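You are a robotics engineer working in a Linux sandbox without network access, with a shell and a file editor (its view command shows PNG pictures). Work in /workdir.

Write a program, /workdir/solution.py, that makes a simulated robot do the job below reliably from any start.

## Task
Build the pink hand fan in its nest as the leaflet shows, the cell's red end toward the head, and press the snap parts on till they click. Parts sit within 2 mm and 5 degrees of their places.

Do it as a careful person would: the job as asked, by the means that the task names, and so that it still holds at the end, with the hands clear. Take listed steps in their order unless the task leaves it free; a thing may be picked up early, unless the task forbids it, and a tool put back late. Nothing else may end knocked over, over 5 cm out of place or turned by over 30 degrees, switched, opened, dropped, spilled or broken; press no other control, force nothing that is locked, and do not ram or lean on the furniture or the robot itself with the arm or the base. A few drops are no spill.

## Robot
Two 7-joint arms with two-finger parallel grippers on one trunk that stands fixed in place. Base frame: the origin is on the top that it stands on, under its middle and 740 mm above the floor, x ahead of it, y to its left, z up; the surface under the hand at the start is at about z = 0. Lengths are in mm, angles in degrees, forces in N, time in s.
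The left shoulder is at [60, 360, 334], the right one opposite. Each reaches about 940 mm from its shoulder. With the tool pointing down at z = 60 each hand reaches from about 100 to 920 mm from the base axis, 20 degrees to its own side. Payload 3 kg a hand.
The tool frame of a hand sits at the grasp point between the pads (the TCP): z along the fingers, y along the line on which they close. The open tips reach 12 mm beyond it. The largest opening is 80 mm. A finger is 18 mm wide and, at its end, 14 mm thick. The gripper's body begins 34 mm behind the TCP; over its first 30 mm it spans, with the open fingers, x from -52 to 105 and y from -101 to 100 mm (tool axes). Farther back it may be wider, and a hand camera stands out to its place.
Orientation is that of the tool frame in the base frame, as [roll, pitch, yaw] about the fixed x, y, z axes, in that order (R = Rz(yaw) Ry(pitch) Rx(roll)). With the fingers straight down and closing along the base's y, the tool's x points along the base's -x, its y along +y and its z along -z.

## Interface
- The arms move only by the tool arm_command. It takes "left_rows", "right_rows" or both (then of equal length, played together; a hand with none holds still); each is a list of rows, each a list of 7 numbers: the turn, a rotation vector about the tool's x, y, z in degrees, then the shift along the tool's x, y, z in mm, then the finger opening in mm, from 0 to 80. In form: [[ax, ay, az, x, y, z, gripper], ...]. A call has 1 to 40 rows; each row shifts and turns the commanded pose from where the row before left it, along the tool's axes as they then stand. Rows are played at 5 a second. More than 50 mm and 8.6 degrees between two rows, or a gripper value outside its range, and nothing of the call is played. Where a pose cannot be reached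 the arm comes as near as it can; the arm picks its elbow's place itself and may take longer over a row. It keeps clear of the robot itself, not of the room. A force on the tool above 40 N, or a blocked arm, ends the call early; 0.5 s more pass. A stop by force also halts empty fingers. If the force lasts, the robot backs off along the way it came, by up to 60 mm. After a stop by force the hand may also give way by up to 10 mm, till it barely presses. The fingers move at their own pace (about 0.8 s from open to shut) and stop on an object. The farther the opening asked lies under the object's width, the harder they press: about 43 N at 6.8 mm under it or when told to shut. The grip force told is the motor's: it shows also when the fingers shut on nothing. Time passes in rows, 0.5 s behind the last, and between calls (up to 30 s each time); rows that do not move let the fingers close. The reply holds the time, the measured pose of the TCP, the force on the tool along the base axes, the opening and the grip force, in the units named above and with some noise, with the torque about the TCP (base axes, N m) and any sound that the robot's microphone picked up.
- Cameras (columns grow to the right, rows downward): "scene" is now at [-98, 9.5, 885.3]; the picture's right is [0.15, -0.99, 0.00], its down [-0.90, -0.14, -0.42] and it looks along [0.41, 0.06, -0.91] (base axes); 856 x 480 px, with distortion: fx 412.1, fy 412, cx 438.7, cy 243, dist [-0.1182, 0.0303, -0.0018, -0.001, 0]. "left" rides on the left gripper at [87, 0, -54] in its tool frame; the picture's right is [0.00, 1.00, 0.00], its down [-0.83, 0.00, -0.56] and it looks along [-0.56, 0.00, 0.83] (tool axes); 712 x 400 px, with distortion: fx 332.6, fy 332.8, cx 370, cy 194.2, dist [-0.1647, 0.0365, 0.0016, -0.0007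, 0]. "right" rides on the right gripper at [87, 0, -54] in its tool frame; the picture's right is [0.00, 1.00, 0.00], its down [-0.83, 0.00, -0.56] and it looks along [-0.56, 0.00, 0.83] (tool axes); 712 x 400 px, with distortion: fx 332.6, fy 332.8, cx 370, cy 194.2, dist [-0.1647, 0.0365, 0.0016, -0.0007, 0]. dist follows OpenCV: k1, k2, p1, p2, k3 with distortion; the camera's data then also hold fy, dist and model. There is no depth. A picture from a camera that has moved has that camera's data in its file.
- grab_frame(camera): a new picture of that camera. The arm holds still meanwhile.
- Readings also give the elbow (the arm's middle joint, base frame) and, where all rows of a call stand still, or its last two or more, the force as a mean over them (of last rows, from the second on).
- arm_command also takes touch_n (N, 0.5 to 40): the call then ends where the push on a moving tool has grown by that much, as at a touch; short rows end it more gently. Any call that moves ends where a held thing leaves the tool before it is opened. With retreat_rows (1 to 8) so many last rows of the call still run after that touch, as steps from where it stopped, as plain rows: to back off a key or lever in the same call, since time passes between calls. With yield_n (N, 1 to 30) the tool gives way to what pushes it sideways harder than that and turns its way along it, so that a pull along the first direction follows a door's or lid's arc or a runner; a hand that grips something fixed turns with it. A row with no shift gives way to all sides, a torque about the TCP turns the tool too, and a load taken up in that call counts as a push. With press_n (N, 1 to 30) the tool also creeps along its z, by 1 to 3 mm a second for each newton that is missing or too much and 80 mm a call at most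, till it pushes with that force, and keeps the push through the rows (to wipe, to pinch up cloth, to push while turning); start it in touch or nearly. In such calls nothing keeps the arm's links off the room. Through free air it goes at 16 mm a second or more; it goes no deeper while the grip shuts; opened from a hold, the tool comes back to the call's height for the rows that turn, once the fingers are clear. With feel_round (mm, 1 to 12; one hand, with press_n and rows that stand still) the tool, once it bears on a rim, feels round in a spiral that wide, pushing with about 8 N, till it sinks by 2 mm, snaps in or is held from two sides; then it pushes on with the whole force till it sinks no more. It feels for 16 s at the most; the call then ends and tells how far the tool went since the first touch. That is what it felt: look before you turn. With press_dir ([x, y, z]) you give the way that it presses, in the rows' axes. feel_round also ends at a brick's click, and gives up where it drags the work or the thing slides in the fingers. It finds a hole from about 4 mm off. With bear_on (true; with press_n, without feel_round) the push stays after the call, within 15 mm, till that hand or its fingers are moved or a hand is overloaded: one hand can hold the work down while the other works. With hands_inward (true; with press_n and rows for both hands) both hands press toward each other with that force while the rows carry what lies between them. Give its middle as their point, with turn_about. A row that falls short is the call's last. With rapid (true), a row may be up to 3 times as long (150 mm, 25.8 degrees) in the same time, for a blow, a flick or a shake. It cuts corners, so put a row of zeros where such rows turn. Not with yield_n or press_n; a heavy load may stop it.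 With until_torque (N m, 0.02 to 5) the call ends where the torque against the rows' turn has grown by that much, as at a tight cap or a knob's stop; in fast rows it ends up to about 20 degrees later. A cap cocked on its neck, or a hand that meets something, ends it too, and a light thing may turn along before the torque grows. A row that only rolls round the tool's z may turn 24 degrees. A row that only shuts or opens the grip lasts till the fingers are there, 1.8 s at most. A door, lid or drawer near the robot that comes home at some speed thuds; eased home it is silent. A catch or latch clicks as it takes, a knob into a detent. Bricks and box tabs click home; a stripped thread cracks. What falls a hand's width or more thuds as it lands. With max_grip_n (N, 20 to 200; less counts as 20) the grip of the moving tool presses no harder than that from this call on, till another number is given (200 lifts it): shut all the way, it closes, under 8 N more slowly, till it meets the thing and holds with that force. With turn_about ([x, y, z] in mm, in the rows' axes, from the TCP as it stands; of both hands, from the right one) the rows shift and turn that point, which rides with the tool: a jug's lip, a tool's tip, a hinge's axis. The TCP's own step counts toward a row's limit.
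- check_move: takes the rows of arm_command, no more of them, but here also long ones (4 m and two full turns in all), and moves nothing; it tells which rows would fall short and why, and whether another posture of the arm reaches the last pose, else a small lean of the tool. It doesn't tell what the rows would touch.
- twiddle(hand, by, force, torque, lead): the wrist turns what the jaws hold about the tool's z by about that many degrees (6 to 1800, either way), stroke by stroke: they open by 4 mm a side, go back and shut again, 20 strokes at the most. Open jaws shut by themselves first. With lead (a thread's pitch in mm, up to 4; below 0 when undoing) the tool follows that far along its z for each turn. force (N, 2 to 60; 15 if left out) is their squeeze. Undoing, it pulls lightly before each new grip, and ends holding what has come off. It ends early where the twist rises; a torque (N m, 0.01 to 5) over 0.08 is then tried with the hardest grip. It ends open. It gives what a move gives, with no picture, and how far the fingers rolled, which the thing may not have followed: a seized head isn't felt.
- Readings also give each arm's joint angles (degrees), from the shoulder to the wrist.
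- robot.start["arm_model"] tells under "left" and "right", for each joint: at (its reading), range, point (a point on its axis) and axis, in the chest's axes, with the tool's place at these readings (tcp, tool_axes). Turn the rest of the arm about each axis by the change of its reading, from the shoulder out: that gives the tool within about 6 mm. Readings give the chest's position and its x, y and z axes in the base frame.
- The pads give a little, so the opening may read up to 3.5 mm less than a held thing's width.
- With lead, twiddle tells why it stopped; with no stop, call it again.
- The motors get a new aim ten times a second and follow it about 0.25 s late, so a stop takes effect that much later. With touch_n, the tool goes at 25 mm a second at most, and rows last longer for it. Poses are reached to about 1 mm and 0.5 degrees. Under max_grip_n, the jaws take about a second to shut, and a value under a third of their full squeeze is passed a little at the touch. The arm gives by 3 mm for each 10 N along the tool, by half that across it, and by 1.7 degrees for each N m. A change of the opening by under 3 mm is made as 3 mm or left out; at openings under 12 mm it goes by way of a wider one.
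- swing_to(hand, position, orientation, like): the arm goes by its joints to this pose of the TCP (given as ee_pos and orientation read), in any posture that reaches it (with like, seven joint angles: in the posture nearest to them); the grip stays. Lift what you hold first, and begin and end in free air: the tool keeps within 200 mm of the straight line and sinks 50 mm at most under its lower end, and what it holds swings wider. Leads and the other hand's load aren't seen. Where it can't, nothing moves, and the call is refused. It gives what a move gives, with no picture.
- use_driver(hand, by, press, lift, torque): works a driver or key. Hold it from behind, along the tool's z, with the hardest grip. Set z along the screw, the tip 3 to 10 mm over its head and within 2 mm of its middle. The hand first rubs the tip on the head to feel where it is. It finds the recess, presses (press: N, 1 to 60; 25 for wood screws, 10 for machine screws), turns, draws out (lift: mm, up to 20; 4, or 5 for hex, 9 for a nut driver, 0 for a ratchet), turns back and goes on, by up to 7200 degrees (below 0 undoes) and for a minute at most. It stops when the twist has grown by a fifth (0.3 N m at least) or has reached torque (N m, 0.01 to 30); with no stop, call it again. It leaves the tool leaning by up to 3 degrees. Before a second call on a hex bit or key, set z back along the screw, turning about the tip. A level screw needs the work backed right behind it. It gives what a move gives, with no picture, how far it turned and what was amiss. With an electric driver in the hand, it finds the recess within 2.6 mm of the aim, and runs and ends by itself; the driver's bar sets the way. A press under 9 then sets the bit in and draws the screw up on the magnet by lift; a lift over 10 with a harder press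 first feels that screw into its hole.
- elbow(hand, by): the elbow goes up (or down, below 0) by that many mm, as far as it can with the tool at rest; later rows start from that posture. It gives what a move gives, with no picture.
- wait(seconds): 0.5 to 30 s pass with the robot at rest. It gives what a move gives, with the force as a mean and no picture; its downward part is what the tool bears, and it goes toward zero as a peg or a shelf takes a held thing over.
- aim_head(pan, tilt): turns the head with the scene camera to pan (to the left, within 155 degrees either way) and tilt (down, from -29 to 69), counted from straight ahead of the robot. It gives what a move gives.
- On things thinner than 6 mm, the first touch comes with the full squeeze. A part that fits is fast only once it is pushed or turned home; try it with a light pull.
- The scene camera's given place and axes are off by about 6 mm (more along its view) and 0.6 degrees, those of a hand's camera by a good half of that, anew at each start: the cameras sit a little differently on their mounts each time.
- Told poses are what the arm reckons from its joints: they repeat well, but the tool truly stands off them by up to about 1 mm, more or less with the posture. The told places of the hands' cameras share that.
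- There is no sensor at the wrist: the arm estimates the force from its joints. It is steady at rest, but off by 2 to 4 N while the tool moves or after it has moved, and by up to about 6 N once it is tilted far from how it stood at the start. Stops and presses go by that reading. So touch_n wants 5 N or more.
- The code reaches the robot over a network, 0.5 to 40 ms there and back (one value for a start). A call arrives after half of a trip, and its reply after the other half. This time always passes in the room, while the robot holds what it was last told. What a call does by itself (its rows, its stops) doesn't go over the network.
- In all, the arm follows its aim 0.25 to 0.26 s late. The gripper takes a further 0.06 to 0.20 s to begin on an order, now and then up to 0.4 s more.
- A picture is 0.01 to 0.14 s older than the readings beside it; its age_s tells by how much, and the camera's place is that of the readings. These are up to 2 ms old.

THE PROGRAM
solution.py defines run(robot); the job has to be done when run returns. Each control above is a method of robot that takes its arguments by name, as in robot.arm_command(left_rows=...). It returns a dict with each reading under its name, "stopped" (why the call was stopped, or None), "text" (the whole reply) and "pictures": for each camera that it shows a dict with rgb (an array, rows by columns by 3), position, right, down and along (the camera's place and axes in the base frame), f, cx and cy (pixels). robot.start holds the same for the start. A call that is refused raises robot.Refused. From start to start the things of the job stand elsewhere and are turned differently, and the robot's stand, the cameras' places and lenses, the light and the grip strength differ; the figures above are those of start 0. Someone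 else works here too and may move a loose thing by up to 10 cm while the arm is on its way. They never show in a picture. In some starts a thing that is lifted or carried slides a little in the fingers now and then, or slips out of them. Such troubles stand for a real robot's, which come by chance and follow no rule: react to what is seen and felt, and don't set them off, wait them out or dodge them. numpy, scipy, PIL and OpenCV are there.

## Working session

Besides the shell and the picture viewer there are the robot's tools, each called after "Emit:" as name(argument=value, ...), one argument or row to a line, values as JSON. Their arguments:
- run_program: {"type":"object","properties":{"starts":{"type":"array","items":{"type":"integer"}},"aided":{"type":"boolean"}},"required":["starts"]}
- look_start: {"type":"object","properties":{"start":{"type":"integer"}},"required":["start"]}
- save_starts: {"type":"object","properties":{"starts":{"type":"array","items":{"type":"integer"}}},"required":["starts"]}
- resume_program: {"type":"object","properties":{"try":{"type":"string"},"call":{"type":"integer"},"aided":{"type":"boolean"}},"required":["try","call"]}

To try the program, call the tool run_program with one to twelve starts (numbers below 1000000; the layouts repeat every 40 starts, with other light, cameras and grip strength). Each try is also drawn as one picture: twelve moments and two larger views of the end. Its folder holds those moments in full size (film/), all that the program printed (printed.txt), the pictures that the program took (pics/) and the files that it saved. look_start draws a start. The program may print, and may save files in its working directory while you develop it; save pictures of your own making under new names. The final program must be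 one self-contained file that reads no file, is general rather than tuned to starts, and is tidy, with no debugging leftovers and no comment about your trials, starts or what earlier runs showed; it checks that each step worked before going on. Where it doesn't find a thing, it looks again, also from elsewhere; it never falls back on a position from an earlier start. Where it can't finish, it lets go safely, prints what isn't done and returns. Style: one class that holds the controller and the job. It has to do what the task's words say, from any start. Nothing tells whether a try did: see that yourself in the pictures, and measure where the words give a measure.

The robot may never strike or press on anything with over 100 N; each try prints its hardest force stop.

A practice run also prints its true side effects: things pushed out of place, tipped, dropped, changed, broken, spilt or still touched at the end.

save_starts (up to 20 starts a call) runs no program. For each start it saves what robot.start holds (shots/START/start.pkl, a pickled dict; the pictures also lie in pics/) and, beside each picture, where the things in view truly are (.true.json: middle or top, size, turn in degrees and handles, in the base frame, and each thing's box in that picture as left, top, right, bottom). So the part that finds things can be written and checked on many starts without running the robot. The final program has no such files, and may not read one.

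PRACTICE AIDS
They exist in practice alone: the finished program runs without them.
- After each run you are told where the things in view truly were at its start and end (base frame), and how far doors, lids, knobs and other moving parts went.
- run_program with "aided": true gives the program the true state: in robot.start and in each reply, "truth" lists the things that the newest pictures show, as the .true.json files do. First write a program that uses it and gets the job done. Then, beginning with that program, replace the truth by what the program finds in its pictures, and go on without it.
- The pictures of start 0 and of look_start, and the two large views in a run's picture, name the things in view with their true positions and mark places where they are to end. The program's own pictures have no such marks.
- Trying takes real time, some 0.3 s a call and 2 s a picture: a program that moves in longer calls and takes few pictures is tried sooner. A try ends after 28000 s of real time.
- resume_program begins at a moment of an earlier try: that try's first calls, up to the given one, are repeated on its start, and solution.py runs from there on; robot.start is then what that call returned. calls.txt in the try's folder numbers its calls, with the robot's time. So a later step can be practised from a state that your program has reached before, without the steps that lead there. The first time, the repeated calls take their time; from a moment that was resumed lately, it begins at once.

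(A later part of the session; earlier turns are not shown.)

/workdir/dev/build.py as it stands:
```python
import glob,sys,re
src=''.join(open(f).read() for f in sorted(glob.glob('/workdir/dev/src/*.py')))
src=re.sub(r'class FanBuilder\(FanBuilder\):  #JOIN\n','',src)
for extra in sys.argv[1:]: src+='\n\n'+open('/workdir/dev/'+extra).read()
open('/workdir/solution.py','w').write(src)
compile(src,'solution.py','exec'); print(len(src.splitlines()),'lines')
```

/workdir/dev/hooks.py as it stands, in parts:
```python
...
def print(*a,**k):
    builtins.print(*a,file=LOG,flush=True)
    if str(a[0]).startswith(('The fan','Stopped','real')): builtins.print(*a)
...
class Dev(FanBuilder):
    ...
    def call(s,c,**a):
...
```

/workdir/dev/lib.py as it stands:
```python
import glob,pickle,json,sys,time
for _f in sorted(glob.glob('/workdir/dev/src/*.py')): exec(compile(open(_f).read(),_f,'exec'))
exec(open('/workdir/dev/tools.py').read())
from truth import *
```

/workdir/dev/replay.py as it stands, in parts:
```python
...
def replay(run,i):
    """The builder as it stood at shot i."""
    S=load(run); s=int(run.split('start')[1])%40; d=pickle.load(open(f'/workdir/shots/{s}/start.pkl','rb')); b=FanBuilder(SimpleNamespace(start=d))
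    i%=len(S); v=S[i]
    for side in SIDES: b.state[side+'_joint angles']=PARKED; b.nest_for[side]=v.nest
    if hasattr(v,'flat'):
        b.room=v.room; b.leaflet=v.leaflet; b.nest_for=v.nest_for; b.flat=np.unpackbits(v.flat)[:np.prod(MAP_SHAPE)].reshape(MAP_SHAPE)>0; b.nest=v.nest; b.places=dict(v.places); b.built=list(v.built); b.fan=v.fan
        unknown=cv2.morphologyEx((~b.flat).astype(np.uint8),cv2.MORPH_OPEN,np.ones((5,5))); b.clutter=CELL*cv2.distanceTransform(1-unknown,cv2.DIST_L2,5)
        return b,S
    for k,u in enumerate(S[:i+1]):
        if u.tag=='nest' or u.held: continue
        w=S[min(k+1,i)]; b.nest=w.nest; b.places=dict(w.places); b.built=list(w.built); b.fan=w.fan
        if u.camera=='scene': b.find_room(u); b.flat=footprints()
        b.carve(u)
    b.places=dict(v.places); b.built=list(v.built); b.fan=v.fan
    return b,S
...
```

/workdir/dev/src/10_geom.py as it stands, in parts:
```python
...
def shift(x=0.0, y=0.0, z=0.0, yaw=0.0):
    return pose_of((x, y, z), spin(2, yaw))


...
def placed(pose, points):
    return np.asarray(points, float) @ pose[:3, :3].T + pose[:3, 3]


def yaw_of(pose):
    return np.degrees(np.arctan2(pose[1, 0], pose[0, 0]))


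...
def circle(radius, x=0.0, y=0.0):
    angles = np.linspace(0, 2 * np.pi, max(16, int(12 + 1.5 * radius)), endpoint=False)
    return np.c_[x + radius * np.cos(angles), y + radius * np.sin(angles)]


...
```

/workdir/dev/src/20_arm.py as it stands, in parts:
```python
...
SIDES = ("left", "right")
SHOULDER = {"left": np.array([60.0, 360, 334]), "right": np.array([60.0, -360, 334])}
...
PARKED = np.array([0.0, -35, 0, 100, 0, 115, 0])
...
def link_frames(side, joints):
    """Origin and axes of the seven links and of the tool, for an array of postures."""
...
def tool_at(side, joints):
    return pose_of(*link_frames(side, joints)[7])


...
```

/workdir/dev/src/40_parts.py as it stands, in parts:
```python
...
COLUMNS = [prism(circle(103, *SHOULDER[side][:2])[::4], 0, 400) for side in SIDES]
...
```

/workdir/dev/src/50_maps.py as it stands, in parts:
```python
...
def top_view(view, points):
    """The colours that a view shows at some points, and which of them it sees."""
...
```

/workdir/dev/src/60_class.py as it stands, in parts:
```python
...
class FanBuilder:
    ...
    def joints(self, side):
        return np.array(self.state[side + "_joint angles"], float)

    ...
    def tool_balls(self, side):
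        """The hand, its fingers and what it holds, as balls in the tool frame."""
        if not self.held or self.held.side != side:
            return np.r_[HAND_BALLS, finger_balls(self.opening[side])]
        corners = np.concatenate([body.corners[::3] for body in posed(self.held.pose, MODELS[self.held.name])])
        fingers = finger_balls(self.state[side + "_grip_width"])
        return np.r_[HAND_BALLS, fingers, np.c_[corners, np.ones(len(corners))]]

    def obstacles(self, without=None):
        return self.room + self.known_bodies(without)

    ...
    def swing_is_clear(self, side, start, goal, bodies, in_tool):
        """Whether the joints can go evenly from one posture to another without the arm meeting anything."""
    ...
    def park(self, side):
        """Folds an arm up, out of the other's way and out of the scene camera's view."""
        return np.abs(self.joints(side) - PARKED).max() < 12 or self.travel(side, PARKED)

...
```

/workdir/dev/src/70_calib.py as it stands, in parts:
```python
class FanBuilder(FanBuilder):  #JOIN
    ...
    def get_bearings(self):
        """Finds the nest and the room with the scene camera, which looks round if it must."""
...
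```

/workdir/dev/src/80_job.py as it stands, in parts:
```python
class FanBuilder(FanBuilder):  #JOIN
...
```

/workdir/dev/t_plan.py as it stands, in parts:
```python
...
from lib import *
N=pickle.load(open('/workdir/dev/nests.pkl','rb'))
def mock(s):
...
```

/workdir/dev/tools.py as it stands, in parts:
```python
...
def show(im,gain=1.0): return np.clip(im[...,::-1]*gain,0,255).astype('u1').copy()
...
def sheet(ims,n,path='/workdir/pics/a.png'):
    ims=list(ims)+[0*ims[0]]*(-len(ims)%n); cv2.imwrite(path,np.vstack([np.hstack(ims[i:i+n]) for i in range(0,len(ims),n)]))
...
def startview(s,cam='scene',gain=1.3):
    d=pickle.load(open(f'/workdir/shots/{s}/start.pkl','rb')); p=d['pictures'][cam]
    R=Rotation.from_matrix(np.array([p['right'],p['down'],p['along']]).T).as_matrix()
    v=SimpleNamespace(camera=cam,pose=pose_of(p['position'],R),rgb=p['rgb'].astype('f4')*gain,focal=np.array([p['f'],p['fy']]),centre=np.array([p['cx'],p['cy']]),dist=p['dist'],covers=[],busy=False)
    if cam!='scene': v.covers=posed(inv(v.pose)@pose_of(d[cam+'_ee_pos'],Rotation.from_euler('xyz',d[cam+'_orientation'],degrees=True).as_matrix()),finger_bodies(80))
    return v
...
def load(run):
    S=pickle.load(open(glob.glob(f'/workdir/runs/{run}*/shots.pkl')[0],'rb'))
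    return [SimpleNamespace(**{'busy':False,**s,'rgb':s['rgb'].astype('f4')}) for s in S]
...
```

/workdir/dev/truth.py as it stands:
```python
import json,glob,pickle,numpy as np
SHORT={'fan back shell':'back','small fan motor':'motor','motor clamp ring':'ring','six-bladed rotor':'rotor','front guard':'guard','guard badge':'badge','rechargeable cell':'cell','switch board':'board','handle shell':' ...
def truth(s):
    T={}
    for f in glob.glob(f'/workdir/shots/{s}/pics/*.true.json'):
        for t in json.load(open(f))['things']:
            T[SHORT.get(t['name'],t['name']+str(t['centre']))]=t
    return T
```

Emit:
run_program(
  starts=[38],
  aided=true,
)

```text
start 38: the program ran to its end; ended at 595 s after 318 calls; force stops 0; side effects: none; picture: runs/019_start38/film.png
truly, at the start (base frame, mm): fan back shell middle [355.0, 163.0, 10.0], turned 103.0 degrees; small fan motor middle [203.0, -200.0, 13.0], turned 156.0 degrees; switch board middle [264.0, -143.0, 10.0], turned -100.0 degrees; motor clamp ring middle [260.0, -328.0, 5.0], turned -120.0 degrees; six-bladed rotor middle [368.0, -355.0, 7.0], turned 131.0 degrees; front guard middle [486.0, 397.0, 16.0], turned 175.0 degrees; guard badge middle [177.0, 103.0, 5.0], turned -90.0 degrees; rechargeable cell middle [411.0, -108.0, 9.0], turned 64.0 degrees; handle shell middle [281.0, 334.0, 9.0], turned 7.0 degrees; push button middle [476.0, -184.0, 5.0], turned 92.0 degrees; hand fan leaflet middle [620.0, 22.0, 133.0], turned -90.0 degrees; cell rest middle [339.0, -146.0, 9.0], turned -74.0 degrees; unfinished fan middle [381.0, -463.0, 34.0], turned -93.0 degrees
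truly, at the end (base frame, mm): fan back shell middle [355.0, 163.0, 10.0], turned 103.0 degrees; small fan motor middle [203.0, -200.0, 13.0], turned 156.0 degrees; switch board middle [264.0, -143.0, 10.0], turned -100.0 degrees; motor clamp ring middle [260.0, -328.0, 5.0], turned -120.0 degrees; six-bladed rotor middle [368.0, -355.0, 7.0], turned 131.0 degrees; front guard middle [486.0, 397.0, 16.0], turned 175.0 degrees; guard badge middle [177.0, 103.0, 5.0], turned -90.0 degrees; rechargeable cell middle [411.0, -108.0, 9.0], turned 64.0 degrees; handle shell middle [281.0, 334.0, 9.0], turned 7.0 degrees; push button middle [476.0, -184.0, 5.0], turned 92.0 degrees
```

```bash
cd /workdir; cat runs/019_start38/log.txt | cut -c1-100
```

```text
  REFUSED swing_to left [490. 378. 879.] [0, -35, 0, 100, 0, 115, 0] [0, -33, 11, 112, -106, 64, -5]
  REFUSED swing_to left [490. 378. 819.] [0, -35, 0, 100, 0, 115, 0] [7, -35, 8, 122, -110, 70, 1] i
  REFUSED swing_to left [537. 383. 815.] [2, -33, 13, 102, -33, 104, 11] [0, -35, 0, 120, -150, 35, 
left 0 -150  171 [0, 0, 0, 0, 0, 0, 0]
left 0 -130  171 [-1, 0, 1, 0, 0, 0, 1]
left 0 -110  171 [-1, 0, 1, 0, 0, 0, 0]
left 0 -90  171 [-1, 0, 1, 0, 0, -1, 0]
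left 0 -70  171 [-1, 0, 1, 0, 0, 0, 0]
left 0 -50  171 [0, 0, 0, 0, 0, 0, 0]
left 0 -30  171 [1, 0, -1, 0, -1, 0, 0]
left 0 -10  171 [0, 0, 0, 0, 0, 0, 0]
left 0 10  171 [1, 0, -1, 0, -1, 0, 1]
left 0 30  171 [0, 0, 0, 0, 0, 0, 0]
left 0 50  171 [0, 0, 0, 0, 1, 0, 0]
left 0 70  171 [1, 0, -1, 0, 0, 0, 0]
left 0 90  171 [1, 0, -1, 0, 0, 0, 0]
left 0 110  171 [1, 0, -1, 0, 0, 0, 0]
left 0 130  171 [0, 0, 0, 0, 0, 0, 0]
left 0 150  171 [0, 0, 0, 0, 0, 0, 0]
left 40 -150  171 [3, 1, -4, 0, 0, 1, -1]
left 40 -130  171 [1, 0, -1, 0, 0, 0, 0]
left 40 -110  171 [2, 0, -2, 0, 0, 1, 0]
left 40 -90  168 [0, 0, 0, 0, 0, 0, 0]
left 40 -70  168 [3, 1, -3, 0, -1, 1, 1]
left 40 -50  168 [3, 1, -3, 0, -1, 1, 1]
left 40 -30  171 [0, 0, 0, 0, 0, 0, 0]
left 40 -10  171 [4, 0, -4, 0, -2, 0, 1]
left 40 10  171 [1, 0, -1, 0, 0, 0, 0]
left 40 30  171 [0, 0, 0, 0, 0, 0, 0]
left 40 50  171 [4, 1, -5, 0, -2, -1, 1]
left 40 70  171 [3, 1, -3, 0, -1, -1, 0]
left 40 90  171 [4, 1, -4, 0, -1, -1, 0]
left 40 110  171 [1, 0, -1, 0, 0, 0, 0]
left 40 130  171 [4, 1, -4, 0, 0, -1, -1]
left 40 150  171 [2, 0, -2, 0, 0, -1, -1]
left -40 -150  171 [-2, 1, 2, 0, 0, 0, 1]
left -40 -130  168 [-2, 1, 2, 0, 0, -1, 1]
left -40 -110  168 [-2, 0, 2, 0, 0, 0, 0]
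left -40 -90  168 [2, 0, -2, 0, -1, 0, 0]
left -40 -70  171 [-4, 1, 4, 0, 1, -1, -1]
left -40 -50  171 [-2, 0, 2, 0, 0, -1, 0]
left -40 -30  171 [-1, 0, 2, 0, 0, 0, 0]
left -40 -10  171 [-1, 0, 1, 0, 0, 0, 0]
left -40 10  171 [0, 0, 0, 0, 0, 0, 0]
left -40 30  171 [-2, 0, 2, 0, 1, 0, -1]
left -40 50  171 [-4, 1, 4, 0, 2, 1, -1]
left -40 70  171 [-4, 1, 4, 0, 1, 1, 0]
left -40 90  171 [-2, 0, 2, 0, 0, 1, 0]
left -40 110  171 [0, 0, 0, 0, 0, 0, 0]
left -40 130  171 [-1, 0, 2, 0, 1, 1, 0]
left -40 150  171 [-3, 0, 4, 0, 0, 1, 1]
  REFUSED swing_to right [ 490. -378.  879.] [0, -35, 0, 100, 0, 115, 0] [0, -33, 11, 112, -106, 64,
  REFUSED swing_to right [ 490. -378.  819.] [0, -35, 0, 100, 0, 115, 0] [7, -35, 8, 122, -110, 70, 
  REFUSED swing_to right [ 537. -383.  815.] [2, -33, 12, 102, -33, 104, 11] [0, -35, 0, 120, -150, 
right 0 -150  171 [0, 0, 0, 0, 0, 0, 0]
right 0 -130  171 [0, 0, 0, 0, 0, 0, 0]
right 0 -110  171 [0, 0, 0, 0, 0, 0, 1]
right 0 -90  171 [-1, 0, 1, 0, 0, -1, 0]
right 0 -70  171 [-1, 0, 1, 0, 0, -1, 0]
right 0 -50  171 [0, 0, 0, 0, -1, 0, 1]
right 0 -30  171 [0, 0, 0, 0, 0, 0, 0]
right 0 -10  171 [0, 0, 0, 0, 0, 0, 0]
right 0 10  171 [0, 0, 0, 0, 0, 0, 0]
right 0 30  171 [1, 0, -1, 0, -1, 0, 1]
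right 0 50  171 [-1, 0, 1, 0, 0, 0, 0]
right 0 70  171 [1, 0, -1, 0, 0, -1, 0]
right 0 90  171 [0, 0, 0, 0, 1, 0, 0]
right 0 110  171 [0, 0, -1, 0, 0, 0, 0]
right 0 130  171 [0, 0, 0, 0, 0, 0, 0]
right 0 150  171 [0, 0, 0, 0, 0, 0, 0]
right 40 -150  171 [3, 0, -3, 0, 0, 1, -1]
right 40 -130  171 [2, 0, -2, 0, 0, 1, 0]
right 40 -110  171 [0, 0, 0, 0, 0, 0, 0]
right 40 -90  168 [2, 1, -2, 0, 0, 1, 0]
right 40 -70  168 [2, 0, -2, 0, -1, 1, 1]
right 40 -50  168 [3, 1, -3, 0, -2, 1, 1]
right 40 -30  171 [1, 0, -1, 0, -1, 0, 1]
right 40 -10  171 [3, 0, -4, 0, -2, 0, 1]
right 40 10  171 [0, 0, 0, 0, 0, 0, 0]
right 40 30  171 [0, 0, 0, 0, 0, 0, 0]
right 40 50  171 [5, 0, -5, 0, -2, -1, 1]
right 40 70  171 [5, 1, -5, 0, -1, -1, 1]
right 40 90  171 [4, 1, -5, 0, 0, -1, 0]
right 40 110  171 [1, 0, -2, 0, 0, 0, 0]
right 40 130  171 [2, 1, -3, 0, 0, 0, -1]
right 40 150  171 [3, 0, -3, 0, 0, 0, -1]
right -40 -150  171 [-2, 1, 3, 0, 0, 0, 1]
right -40 -130  168 [-3, 1, 3, 0, -1, -1, 1]
right -40 -110  168 [-3, 1, 4, 0, 0, -1, 1]
right -40 -90  168 [1, 0, -1, 0, 0, 0, 0]
right -40 -70  171 [-3, 0, 3, 0, 0, -1, 0]
right -40 -50  171 [-3, 1, 4, 0, 1, -1, -1]
right -40 -30  171 [0, 0, 0, 0, 0, 0, 0]
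right -40 -10  171 [-4, 0, 5, 0, 2, 0, -1]
right -40 10  171 [0, 0, 0, 0, 0, 0, 0]
right -40 30  171 [-1, 0, 2, 0, 0, 0, 0]
right -40 50  171 [-3, 1, 4, 0, 2, 1, -1]
right -40 70  171 [-3, 0, 3, 0, 1, 1, 0]
right -40 90  171 [-3, 0, 3, 0, 1, 1, 0]
right -40 110  171 [-2, 0, 2, 0, 0, 0, 0]
right -40 130  171 [-2, 0, 2, 0, 0, 1, 0]
right -40 150  171 [-3, 0, 4, 0, 0, 1, 1]
```

```bash
cd /workdir/dev; cat > t_ref.py <<'E'
from lib import *
from scipy.spatial.transform import Slerp
def info(side,a,b):
    a,b=np.array(a,float),np.array(b,float); s=np.linspace(0,1,41)[:,None]; P=a+s*(b-a); F=link_frames(side,P); tcp,ax=F[7]
    dev=norm(tcp-tcp[0]-s*(tcp[-1]-tcp[0]),axis=1).max(); R=Rotation.from_matrix(ax); sl=Slerp([0,1],R[[0,-1]])(s[:,0])
    return dict(dev=round(dev),sink=round(min(tcp[0,2],tcp[-1,2])-tcp[:,2].min()),rot=round(np.degrees((R*sl.inv()).magnitude().max())),total=round(np.degrees((R[0]*R[-1].inv()).magnitude())),tilt=np.round(np.degrees(np.arccos(-ax[[0,10,20,30,40],2,2]))).tolist(),dq=np.abs(b-a).max())
if __name__=='__main__':
  for side,a,b in [('left',PARKED,[0,-33,11,112,-106,64,-5]),('left',PARKED,[7,-35,8,122,-110,70,1]),('left',[2,-33,13,102,-33,104,11],[0,-35,0,120,-150,35,0]),
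   ('right',[-21,-2,-14,157,-114,-14,-21],[-28,11,14,163,-2,-3,-103]),('right',[-21,-2,-14,157,-114,-14,-21],[-23,12,-4,133,1,35,-99]),('right',[-21,-2,-14,157,-114,-14,-21],[-23,12,-4,133,1,35,-21]),
   ('right',[0,-35,0,120,150,35,0],[-40,-15,40,120,-150,35,0])]:
    print(info(side,a,b))
E
python t_ref.py; sed -n 1,30p ../runs/019_start38/calls.txt | tr '\n' ';'; echo; sed -n 85,104p ../runs/018_start6/log.txt | cut -c1-190
```

```text
{'dev': 107, 'sink': 0, 'rot': 14, 'total': 119, 'tilt': [0.0, 28.0, 58.0, 88.0, 114.0], 'dq': np.float64(106.0)}
{'dev': 110, 'sink': 4, 'rot': 14, 'total': 118, 'tilt': [0.0, 28.0, 58.0, 87.0, 114.0], 'dq': np.float64(110.0)}
{'dev': 120, 'sink': 0, 'rot': 22, 'total': 124, 'tilt': [39.0, 70.0, 99.0, 121.0, 124.0], 'dq': np.float64(117.0)}
{'dev': 48, 'sink': 0, 'rot': 5, 'total': 18, 'tilt': [23.0, 24.0, 21.0, 16.0, 10.0], 'dq': np.float64(112.0)}
{'dev': 83, 'sink': 0, 'rot': 19, 'total': 39, 'tilt': [23.0, 28.0, 26.0, 17.0, 0.0], 'dq': np.float64(115.0)}
{'dev': 83, 'sink': 0, 'rot': 15, 'total': 111, 'tilt': [23.0, 28.0, 26.0, 17.0, 0.0], 'dq': np.float64(115.0)}
{'dev': 81, 'sink': 0, 'rot': 177, 'total': 55, 'tilt': [124.0, 78.0, 49.0, 77.0, 105.0], 'dq': np.float64(300.0)}
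1 5.4 s swing_to;2 7.6 s swing_to;3 9.2 s swing_to;4 11.9 s swing_to;5 13.4 s swing_to;6 15.6 s swing_to;7 17.7 s swing_to;8 18.9 s swing_to;9 21.1 s swing_to;10 23.4 s swing_to;11 24.6 s swing_to;12 26.7 s swing_to;13 28.9 s swing_to;14 30.1 s swing_to;15 32.2 s swing_to;16 34.4 s swing_to;17 35.6 s swing_to;18 37.7 s swing_to;19 39.9 s swing_to;20 41.1 s swing_to;21 43.2 s swing_to;22 45.4 s swing_to;23 46.5 s swing_to;24 48.7 s swing_to;25 50.9 s swing_to;26 52.0 s swing_to;27 54.2 s swing_to;28 56.4 s swing_to;29 57.5 s swing_to;30 59.7 s swing_to;
  route right [ 314. -469.  194.] None 0 0.7
 search -> True
 grip cell ('right', 666, 'aside', 33, 165, 12, '', [-53, 17, 33, 158, 151, -22, 23]) 1.1
  route right [ 207. -453.   64.] 3 0 0.9
 fit cell [ 217.8  -455.99   -0.  ] 167 tilt 0 0.35 38
 fit cell [ 239.02 -460.99    0.62] -13 tilt 7 0.41 45
 search cell
  route right [ 347. -360.  670.] 3 0 0.6
survey 278 shell(287,209) rest(237,-233) board(343,-331)
  route right [ 314. -469.  194.] None 0 0.7
  swing left [ 233. -138.  234.] [ 68.   4.   3. 130.  -0.  47. -19.] [-10.   0.  10.   0.  -1.  -0.   1.] None
 search -> True
 grip cell ('right', 646, 'aside', 33, 170, 10, '', [-44, 13, -10, 159, -148, -18, -75]) 2.1
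 fit cell [ 225.57 -457.72    0.  ] 167 tilt 0 0.95 105
 grip cell ('right', 572, 'aside', 33, 167, 10, '', [-50, 12, -5, 160, -149, -17, -71]) 1.8
 take True 312 16.6 31.5
  REFUSED swing_to right [ 435. -469.   69.] [ -35.   11.   17.  162.   -2.   -3. -107.] it found no way there; nothing moved
  REFUSED swing_to right [ 435. -469.   69.] [ -35.   11.   17.  162.   -2.   -3. -107.] it found no way there; nothing moved
  REFUSED swing_to right [ 435. -469.   69.] [ -35.   11.   17.  162.   -2.   -3. -107.] it found no way there; nothing moved
  REFUSED swing_to right [ 436. -444.   69.] [ -28.   11.   14.  163.   -2.   -3. -103.] it found no way there; nothing moved
```

```bash
cd /workdir/dev; cat > x6.py <<'E'
def run(robot):
    x=Dev(robot); x.get_bearings()
    for side in SIDES: x.park(side)
    side='right'
    def go(q):
        q=np.array(q,float)
        if not x.swing_is_clear(side,x.joints(side),q,x.obstacles()+COLUMNS,x.tool_balls(side)): return 'u'
        pose=tool_at(side,q); ang=Rotation.from_matrix(pose[:3,:3]).as_euler('xyz',degrees=True); t=x.state['time']
        try: r=FanBuilder.call(x,'swing_to',hand=side,position=pose[:3,3].tolist(),orientation=ang.tolist(),like=q.tolist())
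        except robot.Refused as e: x.msg=str(e); return 'R'
        if r['stopped']: raise RuntimeError(r['stopped'])
        return 'ok%.1f'%(r['time']-t)+('' if np.abs(x.joints(side)-q)[[1,3,4,5,6]].max()<4 else '!')
    def home(S):
        if np.abs(x.joints(side)-S)[[1,3,4,5,6]].max()>3 and go(S)[0]!='o':
            a=x.joints(side)
            for f in np.linspace(0,1,9)[1:]: go(a+f*(S-a))
        return np.abs(x.joints(side)-S)[[1,3,4,5,6]].max()<4
    def probe(S,G,fs=(1,.85,.7,.55,.4,.25)):
        S,G=np.array(S,float),np.array(G,float); out=[]
        for f in fs:
            if not home(S): out.append('nohome'); break
            out.append(f'{f}:'+go(S+f*(G-S)))
            if ':ok' in out[-1]: break
        print(S.astype(int).tolist(),G.astype(int).tolist(),' '.join(out))
    probe(PARKED,[0,-33,11,112,-106,64,-5]); print(x.msg)
    for G in ([0,-35,0,100,-106,115,0],[0,-35,0,100,106,115,0],[0,-35,0,100,-106,64,0],[0,-35,0,100,106,64,0],[0,-35,0,100,-150,115,0],[0,-35,0,100,150,115,0],[0,-35,0,112,0,64,0]): probe(PARKED,G)
    for q6 in (60,35,10,-14):
        for q5 in (-150,150): probe([0,-35,0,120,0,q6,0],[0,-35,0,120,q5,q6,0])
    for q2,q4 in ((-15,150),(-15,160),(0,140),(0,150),(0,157),(10,140),(10,150)):
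        for q5 in (-150,150): probe([0,q2,0,q4,0,-14,-21],[0,q2,0,q4,q5,-14,-21])
    S=[-21,-2,-14,157,-114,-14,-21]
    for G in ([-23,12,-4,133,1,35,-21],[-21,-2,-14,157,0,-14,-21],[-21,-2,-14,133,-114,-14,-21]): probe(S,G)
    x.park(side)
E
python build.py hooks.py x6.py
```

```text
1585 lines
```

Emit:
run_program(
  starts=[38],
  aided=true,
)

```text
start 38: the program ran to its end; ended at 205 s after 70 calls; force stops 0; side effects: none; picture: runs/020_start38/film.png
truly, at the start (base frame, mm): fan back shell middle [355.0, 163.0, 10.0], turned 103.0 degrees; small fan motor middle [203.0, -200.0, 13.0], turned 156.0 degrees; switch board middle [264.0, -143.0, 10.0], turned -100.0 degrees; motor clamp ring middle [260.0, -328.0, 5.0], turned -120.0 degrees; six-bladed rotor middle [368.0, -355.0, 7.0], turned 131.0 degrees; front guard middle [486.0, 397.0, 16.0], turned 175.0 degrees; guard badge middle [177.0, 103.0, 5.0], turned -90.0 degrees; rechargeable cell middle [411.0, -108.0, 9.0], turned 64.0 degrees; handle shell middle [281.0, 334.0, 9.0], turned 7.0 degrees; push button middle [476.0, -184.0, 5.0], turned 92.0 degrees; hand fan leaflet middle [620.0, 22.0, 133.0], turned -90.0 degrees; cell rest middle [339.0, -146.0, 9.0], turned -74.0 degrees; unfinished fan middle [381.0, -463.0, 34.0], turned -93.0 degrees
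truly, at the end (base frame, mm): fan back shell middle [355.0, 163.0, 10.0], turned 103.0 degrees; small fan motor middle [203.0, -200.0, 13.0], turned 156.0 degrees; switch board middle [264.0, -143.0, 10.0], turned -100.0 degrees; motor clamp ring middle [260.0, -328.0, 5.0], turned -120.0 degrees; six-bladed rotor middle [368.0, -355.0, 7.0], turned 131.0 degrees; front guard middle [486.0, 397.0, 16.0], turned 175.0 degrees; guard badge middle [177.0, 103.0, 5.0], turned -90.0 degrees; rechargeable cell middle [411.0, -108.0, 9.0], turned 64.0 degrees; handle shell middle [281.0, 334.0, 9.0], turned 7.0 degrees; push button middle [476.0, -184.0, 5.0], turned 92.0 degrees
```

```bash
cd /workdir; cat runs/020_start38/log.txt | cut -c1-200
```

```text
[0, -35, 0, 100, 0, 115, 0] [0, -33, 11, 112, -106, 64, -5] 1:R 0.85:R 0.7:ok2.4
it found no way there; nothing moved
[0, -35, 0, 100, 0, 115, 0] [0, -35, 0, 100, -106, 115, 0] 1:ok3.1
[0, -35, 0, 100, 0, 115, 0] [0, -35, 0, 100, 106, 115, 0] 1:ok3.2
[0, -35, 0, 100, 0, 115, 0] [0, -35, 0, 100, -106, 64, 0] 1:ok3.1
[0, -35, 0, 100, 0, 115, 0] [0, -35, 0, 100, 106, 64, 0] 1:ok3.2
[0, -35, 0, 100, 0, 115, 0] [0, -35, 0, 100, -150, 115, 0] 1:ok4.2
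[0, -35, 0, 100, 0, 115, 0] [0, -35, 0, 100, 150, 115, 0] 1:ok4.2
[0, -35, 0, 100, 0, 115, 0] [0, -35, 0, 112, 0, 64, 0] 1:R 0.85:ok1.7
[0, -35, 0, 120, 0, 60, 0] [0, -35, 0, 120, -150, 60, 0] 1:ok4.3
[0, -35, 0, 120, 0, 60, 0] [0, -35, 0, 120, 150, 60, 0] 1:ok4.2
[0, -35, 0, 120, 0, 35, 0] [0, -35, 0, 120, -150, 35, 0] 1:ok4.2
[0, -35, 0, 120, 0, 35, 0] [0, -35, 0, 120, 150, 35, 0] 1:ok4.3
[0, -35, 0, 120, 0, 10, 0] [0, -35, 0, 120, -150, 10, 0] 1:ok4.2
[0, -35, 0, 120, 0, 10, 0] [0, -35, 0, 120, 150, 10, 0] 1:ok4.2
[0, -35, 0, 120, 0, -14, 0] [0, -35, 0, 120, -150, -14, 0] nohome
[0, -35, 0, 120, 0, -14, 0] [0, -35, 0, 120, 150, -14, 0] nohome
[0, -15, 0, 150, 0, -14, -21] [0, -15, 0, 150, -150, -14, -21] 1:ok4.2!
[0, -15, 0, 150, 0, -14, -21] [0, -15, 0, 150, 150, -14, -21] nohome
[0, -15, 0, 160, 0, -14, -21] [0, -15, 0, 160, -150, -14, -21] nohome
[0, -15, 0, 160, 0, -14, -21] [0, -15, 0, 160, 150, -14, -21] nohome
[0, 0, 0, 140, 0, -14, -21] [0, 0, 0, 140, -150, -14, -21] 1:ok4.2
[0, 0, 0, 140, 0, -14, -21] [0, 0, 0, 140, 150, -14, -21] 1:ok4.3
[0, 0, 0, 150, 0, -14, -21] [0, 0, 0, 150, -150, -14, -21] 1:ok4.3
[0, 0, 0, 150, 0, -14, -21] [0, 0, 0, 150, 150, -14, -21] 1:ok4.3
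[0, 0, 0, 157, 0, -14, -21] [0, 0, 0, 157, -150, -14, -21] 1:ok4.2
[0, 0, 0, 157, 0, -14, -21] [0, 0, 0, 157, 150, -14, -21] 1:ok4.3
[0, 10, 0, 140, 0, -14, -21] [0, 10, 0, 140, -150, -14, -21] nohome
[0, 10, 0, 140, 0, -14, -21] [0, 10, 0, 140, 150, -14, -21] nohome
[0, 10, 0, 150, 0, -14, -21] [0, 10, 0, 150, -150, -14, -21] nohome
[0, 10, 0, 150, 0, -14, -21] [0, 10, 0, 150, 150, -14, -21] nohome
[-21, -2, -14, 157, -114, -14, -21] [-23, 12, -4, 133, 1, 35, -21] 1:ok3.5
[-21, -2, -14, 157, -114, -14, -21] [-21, -2, -14, 157, 0, -14, -21] 1:ok3.4
[-21, -2, -14, 157, -114, -14, -21] [-21, -2, -14, 133, -114, -14, -21] 1:ok1.5
```

```bash
cd /workdir/dev; python - <<'E'
from t_ref import *
for r,a,b in [('R',PARKED,[0,-35,0,112,0,64,0]),('ok',PARKED,[0,-35,0,110.2,0,71.6,0]),('R',PARKED,[0,-33,11,112,-106,64,-5]),('R',PARKED,PARKED+.85*(np.array([0,-33,11,112,-106,64,-5])-PARKED)),('ok',PARKED,PARKED+.7*(np.array([0,-33,11,112,-106,64,-5])-PARKED)),('ok',PARKED,[0,-35,0,100,-106,64,0]),('ok',PARKED,[0,-35,0,100,-150,115,0]),('ok',[0,-35,0,120,0,60,0],[0,-35,0,120,-150,60,0]),('R',PARKED,[7,-35,8,122,-110,70,1])]:
    T=tool_at('right',b); print(r,np.round(b),T[:3,3],T[:3,2],Rotation.from_matrix(T[:3,:3]).as_euler('xyz',degrees=True),info('right',a,b))
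print(tool_at('right',PARKED)[:3,3])
E
cat ../runs/020_start38/calls.txt | tr '\n' ';' | cut -c1-900
```

```text
R [  0 -35   0 112   0  64   0] [ 500.59 -360.    701.45] [ 0.63  0.   -0.78] [180.  39. 180.] {'dev': 13, 'sink': 0, 'rot': 0, 'total': 39, 'tilt': [0.0, 10.0, 20.0, 29.0, 39.0], 'dq': np.float64(51.0)}
ok [  0. -35.   0. 110.   0.  72.   0.] [ 483.5 -360.   693. ] [ 0.55  0.   -0.84] [180.   33.2 180. ] {'dev': 10, 'sink': 0, 'rot': 0, 'total': 33, 'tilt': [0.0, 8.0, 17.0, 25.0, 33.0], 'dq': np.float64(43.400000000000006)}
R [   0  -33   11  112 -106   64   -5] [ 490.04 -376.63  878.82] [ 0.51 -0.75  0.41] [ -65.61   -4.49 -147.73] {'dev': 107, 'sink': 0, 'rot': 14, 'total': 119, 'tilt': [0.0, 28.0, 58.0, 88.0, 114.0], 'dq': np.float64(106.0)}
R [  0. -33.   9. 110. -90.  72.  -4.] [ 471.66 -427.26  855.38] [ 0.43 -0.89  0.16] [ -81.      6.17 -153.1 ] {'dev': 80, 'sink': 0, 'rot': 10, 'total': 100, 'tilt': [0.0, 24.0, 49.0, 75.0, 99.0], 'dq': np.float64(90.1)}
ok [  0. -34.   8. 108. -74.  79.  -4.] [ 452.43 -461.28  817.22] [ 0.35 -0.92 -0.14] [ -98.26   13.3  -160.96] {'dev': 55, 'sink': 0, 'rot': 7, 'total': 82, 'tilt': [0.0, 20.0, 40.0, 61.0, 82.0], 'dq': np.float64(74.19999999999999)}
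ok [   0  -35    0  100 -106   64    0] [ 396.23 -501.76  985.84] [ 0.29 -0.86  0.41] [ -64.81   15.68 -154.04] {'dev': 100, 'sink': 0, 'rot': 13, 'total': 114, 'tilt': [0.0, 28.0, 57.0, 86.0, 114.0], 'dq': np.float64(106.0)}
ok [   0  -35    0  100 -150  115    0] [ 170.21 -472.4  1050.4 ] [-0.71 -0.45  0.53] [-40.38  45.62 162.41] {'dev': 167, 'sink': 0, 'rot': 0, 'total': 150, 'tilt': [0.0, 34.0, 67.0, 98.0, 122.0], 'dq': np.float64(150.0)}
ok [   0  -35    0  120 -150   60    0] [ 490.49 -427.63  888.19] [ 0.43 -0.43  0.79] [ -32.21  -20.85 -164.48] {'dev': 100, 'sink': 0, 'rot': 0, 'total': 150, 'tilt': [35.0, 50.0, 80.0, 112.0, 142.0], 'dq': np.float64(150.0)}
R [   7  -35    8  122 -110   70    1] [ 493.63 -375.11  815.76] [ 0.52 -0.75  0.41] [ -65.91   -4.68 -147.59] {'dev': 110, 'sink': 4, 'rot': 14, 'total': 118, 'tilt': [0.0, 28.0, 58.0, 87.0, 114.0], 'dq': np.float64(110.0)}
[ 347.49 -360.    670.23]
1 5.8 s swing_to;2 7.9 s swing_to;3 10.3 s swing_to;4 12.8 s swing_to;5 15.9 s swing_to;6 19.1 s swing_to;7 22.3 s swing_to;8 25.6 s swing_to;9 28.7 s swing_to;10 31.9 s swing_to;11 35.1 s swing_to;12 38.4 s swing_to;13 42.6 s swing_to;14 46.8 s swing_to;15 51.0 s swing_to;16 55.2 s swing_to;17 56.9 s swing_to;18 57.9 s swing_to;19 62.2 s swing_to;20 66.4 s swing_to;21 70.6 s swing_to;22 74.9 s swing_to;23 79.1 s swing_to;24 83.3 s swing_to;25 87.6 s swing_to;26 88.7 s swing_to;27 89.9 s swing_to;28 91.0 s swing_to;29 92.2 s swing_to;30 93.4 s swing_to;31 94.5 s swing_to;32 95.7 s swing_to;33 96.8 s swing_to;34 101.0 s swing_to;35 105.2 s swing_to;36 109.4 s swing_to;37 113.6 s swing_to;38 114.7 s swing_to;39 116.4 s swing_to;40 120.6 s swing_to;41 124.8 s swing_to;42 125.8 s swing_to;43 126.7 s swing_to;44 128.0 s swing_to;45 132.2 s swing_to;46 136.4 s swing_to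;47 140.7 s swing_to;48 1
```

View /workdir/runs/020_start38/film.png

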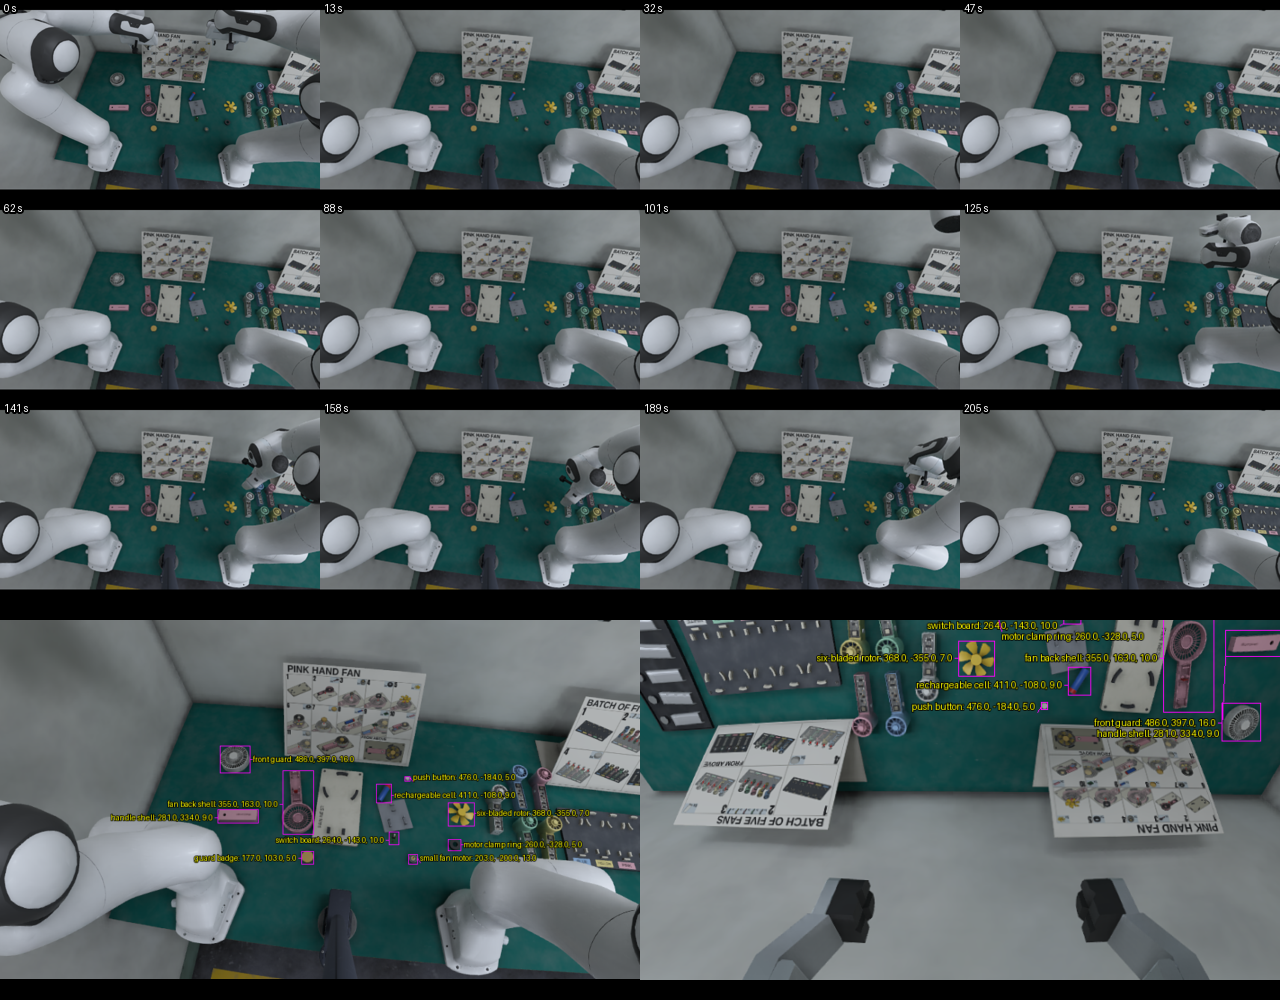

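```bash
cd /workdir/dev
cat t_map.py; python - <<'E'
from lib import *
N=pickle.load(open('nests.pkl','rb')); ims=[]
for s in (0,1,5,6,12,18,21,27,33,35,38,39):
    d=pickle.load(open(f'/workdir/shots/{s}/start.pkl','rb')); v=startview(s); n=N[s][0]; nest=shift(*n[:2,3],0,yaw_of(n))
    g=np.indices((260,330)).transpose(1,2,0)*4.0; P=placed(nest,np.dstack([500-g[...,0],250-g[...,1],0*g[...,0]]))
    c,seen=top_view(v,P); im=show(c*seen[...,None])
    for side in SIDES:
        p=placed(inv(nest),SHOULDER[side]); cv2.circle(im,(int((250-p[1])/4),int((500-p[0])/4)),25,(0,0,255),1)
    for y in range(0,-1100,-200): cv2.line(im,(int((250-y)/4),0),(int((250-y)/4),8),(0,255,255),1)
    for x in range(-400,500,200): cv2.line(im,(0,int((500-x)/4)),(8,int((500-x)/4)),(0,255,255),1)
    cv2.putText(im,str(s),(10,250),0,0.6,(0,255,255),2); ims.append(im)
sheet(ims,4)
E
```

```text
from t_plan import *
def draw(b,x0=-60,x1=560,y0=-620,y1=120,sc=0.75,extra=()):
    im=np.full((int((x1-x0)*sc),int((y1-y0)*sc),3),255,'u1')
    px=lambda p:np.c_[(y1-p[:,1])*sc,(x1-p[:,0])*sc]
    def poly(c,col,fillit=False):
        h=cv2.convexHull((px(c)*16).astype(np.int32)); cv2.polylines(im,[h],True,col,1,cv2.LINE_AA,4)
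    for body in b.room: poly(body.corners,(150,150,150))
    for body in posed(b.nest,b.station()): poly(body.corners,(0,120,0))
    for k,p in b.places.items():
        for body in posed(p,MODELS[k]): poly(body.corners,(200,0,0))
        q=px(p[None,:2,3])[0]; cv2.putText(im,NM[k],(int(q[0])+8,int(q[1])),0,.4,(0,0,200),1)
    for c,col in extra: poly(c,col)
    return im
if __name__=='__main__':
    ims=[]
    for s in map(int,sys.argv[1:]):
        b=mock(s); im=draw(b); cv2.putText(im,str(s),(5,20),0,.7,(0,0,0),2); ims.append(im)
    sheet(ims,3)
```

View /workdir/pics/a.png

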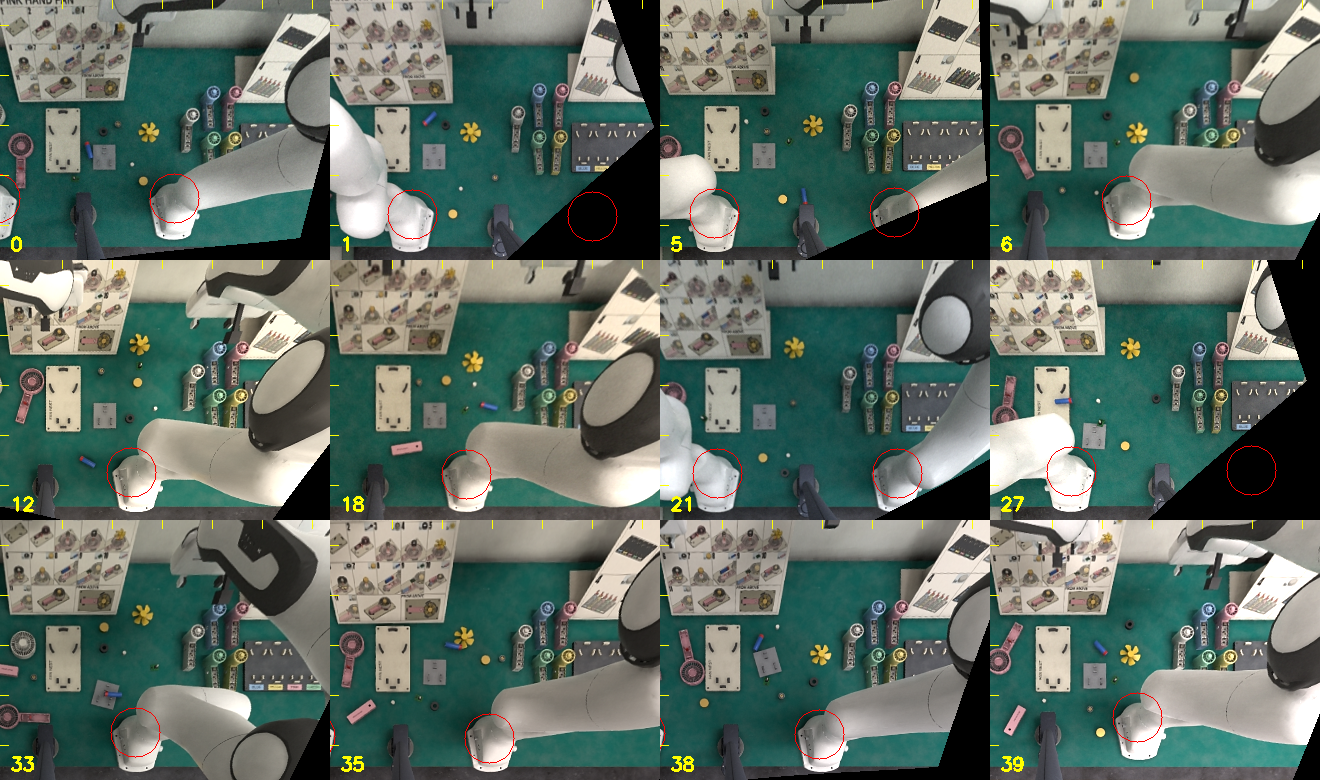

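```bash
cd /workdir/dev; ./tl 018 21 "===== cell" 45 175; echo; tail -22 ../runs/018_start6/log.txt | grep -v REFUSED | cut -c1-170; grep -n "=====\|Stopped" ../runs/018_start6/log.txt
```

```text
===== cell 296 412.8
 search cell
survey 299 rest(289,164) button(135,70) board(415,458)
 search -> True
 grip cell ('left', 830, 'aside', 33, 45, 22, '', [56, 46, -81, 171, 66, 57, -51]) 0.5
  route left [171. 525.  62.] 3 0 1.3
 fit cell [136.63 491.73   0.  ] -135 tilt 0 0.97 103
 grip cell ('left', 662, 'aside', 33, 45, 33, '', [37, 22, -76, 168, 30, 47, -29]) 0.8
 fit cell [137.02 491.62   0.  ] -136 tilt 0 0.96 106
 grip cell ('left', 645, 'aside', 33, 44, 33, '', [37, 22, -76, 168, 30, 47, -29]) 0.8
 take True 320 16.9 28.8
  route left [376. 568.  66.] None 0 0.8
  route left [350. 643.  66.] None 0 0.8
  route left [375. 593.  66.] 3 0 0.8
  REFUSED swing_to left [272. 558. 162.] [  8.  -5. -51. 149.  -4.  71.   5.] it found no way there; nothing moved
 lower 0.1 [[0.3, 0.2, 0.6], [-0.3, -0.1, 0.4], [-0.1, -0.2, 8.1]] [-0.3  0.3  1.2] 328
 aside cell True [ 362.36  580.   -135.21]
 grip cell ('left', 416, 'aside', 33, 45, 0, '', [-37, 8, 0, 160, 0, 12, 9]) 0.1
 fit cell [365.83 576.75  -0.  ] -135 tilt 0 0.74 81
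 grip cell ('left', 401, 'aside', 33, 45, 0, '', [-35, 8, 0, 160, 0, 12, 9]) 0.1
 take True 341 16.6 27.9
 lower -0.4 [[-0.1, -0.4, -0.2], [-0.5, -0.4, -0.3], [-0.3, -0.4, 7.6]] [-0.5 -1.9 -0.8] 347
 aside cell True [ 362.17  579.61 -134.94]
 grip cell ('left', 401, 'aside', 33, 45, 0, '', [-36, 8, 0, 160, 0, 12, 9]) 0.1
 fit cell [361.78 579.97  -0.  ] -135 tilt 0 0.71 78
 grip cell ('left', 401, 'aside', 33, 45, 0, '', [-36, 8, 0, 160, 0, 12, 9]) 0.1
 take True 360 16.6 27.5
 lower -0.3 [[-0.2, -0.2, -0.3], [-0.3, -0.2, -0.2], [-0.1, -0.2, 7.7]] [-3.  -2.1  1.2] 366
 aside cell True [ 362.31  579.84 -134.98]
 grip cell ('left', 401, 'aside', 33, 45, 0, '', [-36, 8, 0, 160, 0, 12, 9]) 0.1
 fit cell [362.07 580.02  -0.01] -135 tilt 0 0.71 78
 grip cell ('left', 401, 'aside', 33, 45, 0, '', [-35, 8, -1, 160, 0, 12, 9]) 0.1
 take True 379 16.6 27.8
 lower 0.1 [[-0.2, 0.4, -0.2], [0.0, -0.5, 0.5], [0.2, -0.3, 8.1]] [-0.4 -1.3  0.9] 385
 aside cell True [ 362.64  579.7  -135.15]
 grip cell ('left', 401, 'aside', 33, 45, 0, '', [-36, 8, 0, 160, 0, 12, 9]) 0.1
 fit cell [362.68 579.7   -0.01] -135 tilt 0 0.71 78
 grip cell ('left', 401, 'aside', 33, 45, 0, '', [-36, 8, 0, 160, 0, 12, 9]) 0.1
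 take True 398 16.6 28.0
 lower 0.1 [[-0.2, -0.3, -0.3], [0.5, 0.1, 0.6], [0.3, 0.9, 8.1]] [-1.6 -1.1  0.7] 404
 aside cell True [ 362.65  580.85 -134.98]
 grip cell ('left', 402, 'aside', 33, 45, 0, '', [-36, 8, 0, 160, 0, 12, 9]) 0.1
 fit cell [362.3  580.62  -0.  ] -135 tilt 0 0.71 78
 grip cell ('left', 402, 'aside', 33, 45, 0, '', [-36, 8, 0, 160, 0, 12, 9]) 0.1
 take True 417 16.6 27.7

  route left [313.  81.  66.] 3 1 0.3
  route left [313.  81.  66.] 3 2 0.3
  route left [313.  81.  66.] 3 3 0.3
  route left [313.  81.  66.] 3 4 0.2
  route left [313.  81.  66.] 3 5 0.3
  swing left [324. 158. 294.] [  34.  -25.   17.  149.  159.  -29. -201.] [ 9.  1. -6.  1. -7. -1.  9.] None
real 908 cpu 139
12:===== back shell 52 91.1
23:===== motor 84 133.0
34:===== clamp ring 118 178.6
45:===== rotor 149 214.4
58:===== front guard 186 268.2
69:===== badge 217 307.0
82:===== cell 251 347.6
187:===== switch board 425 630.6
203:===== handle shell 467 680.7
274:Stopped: there is no room to set the handle shell down. Not fitted: handle shell, push button.
```

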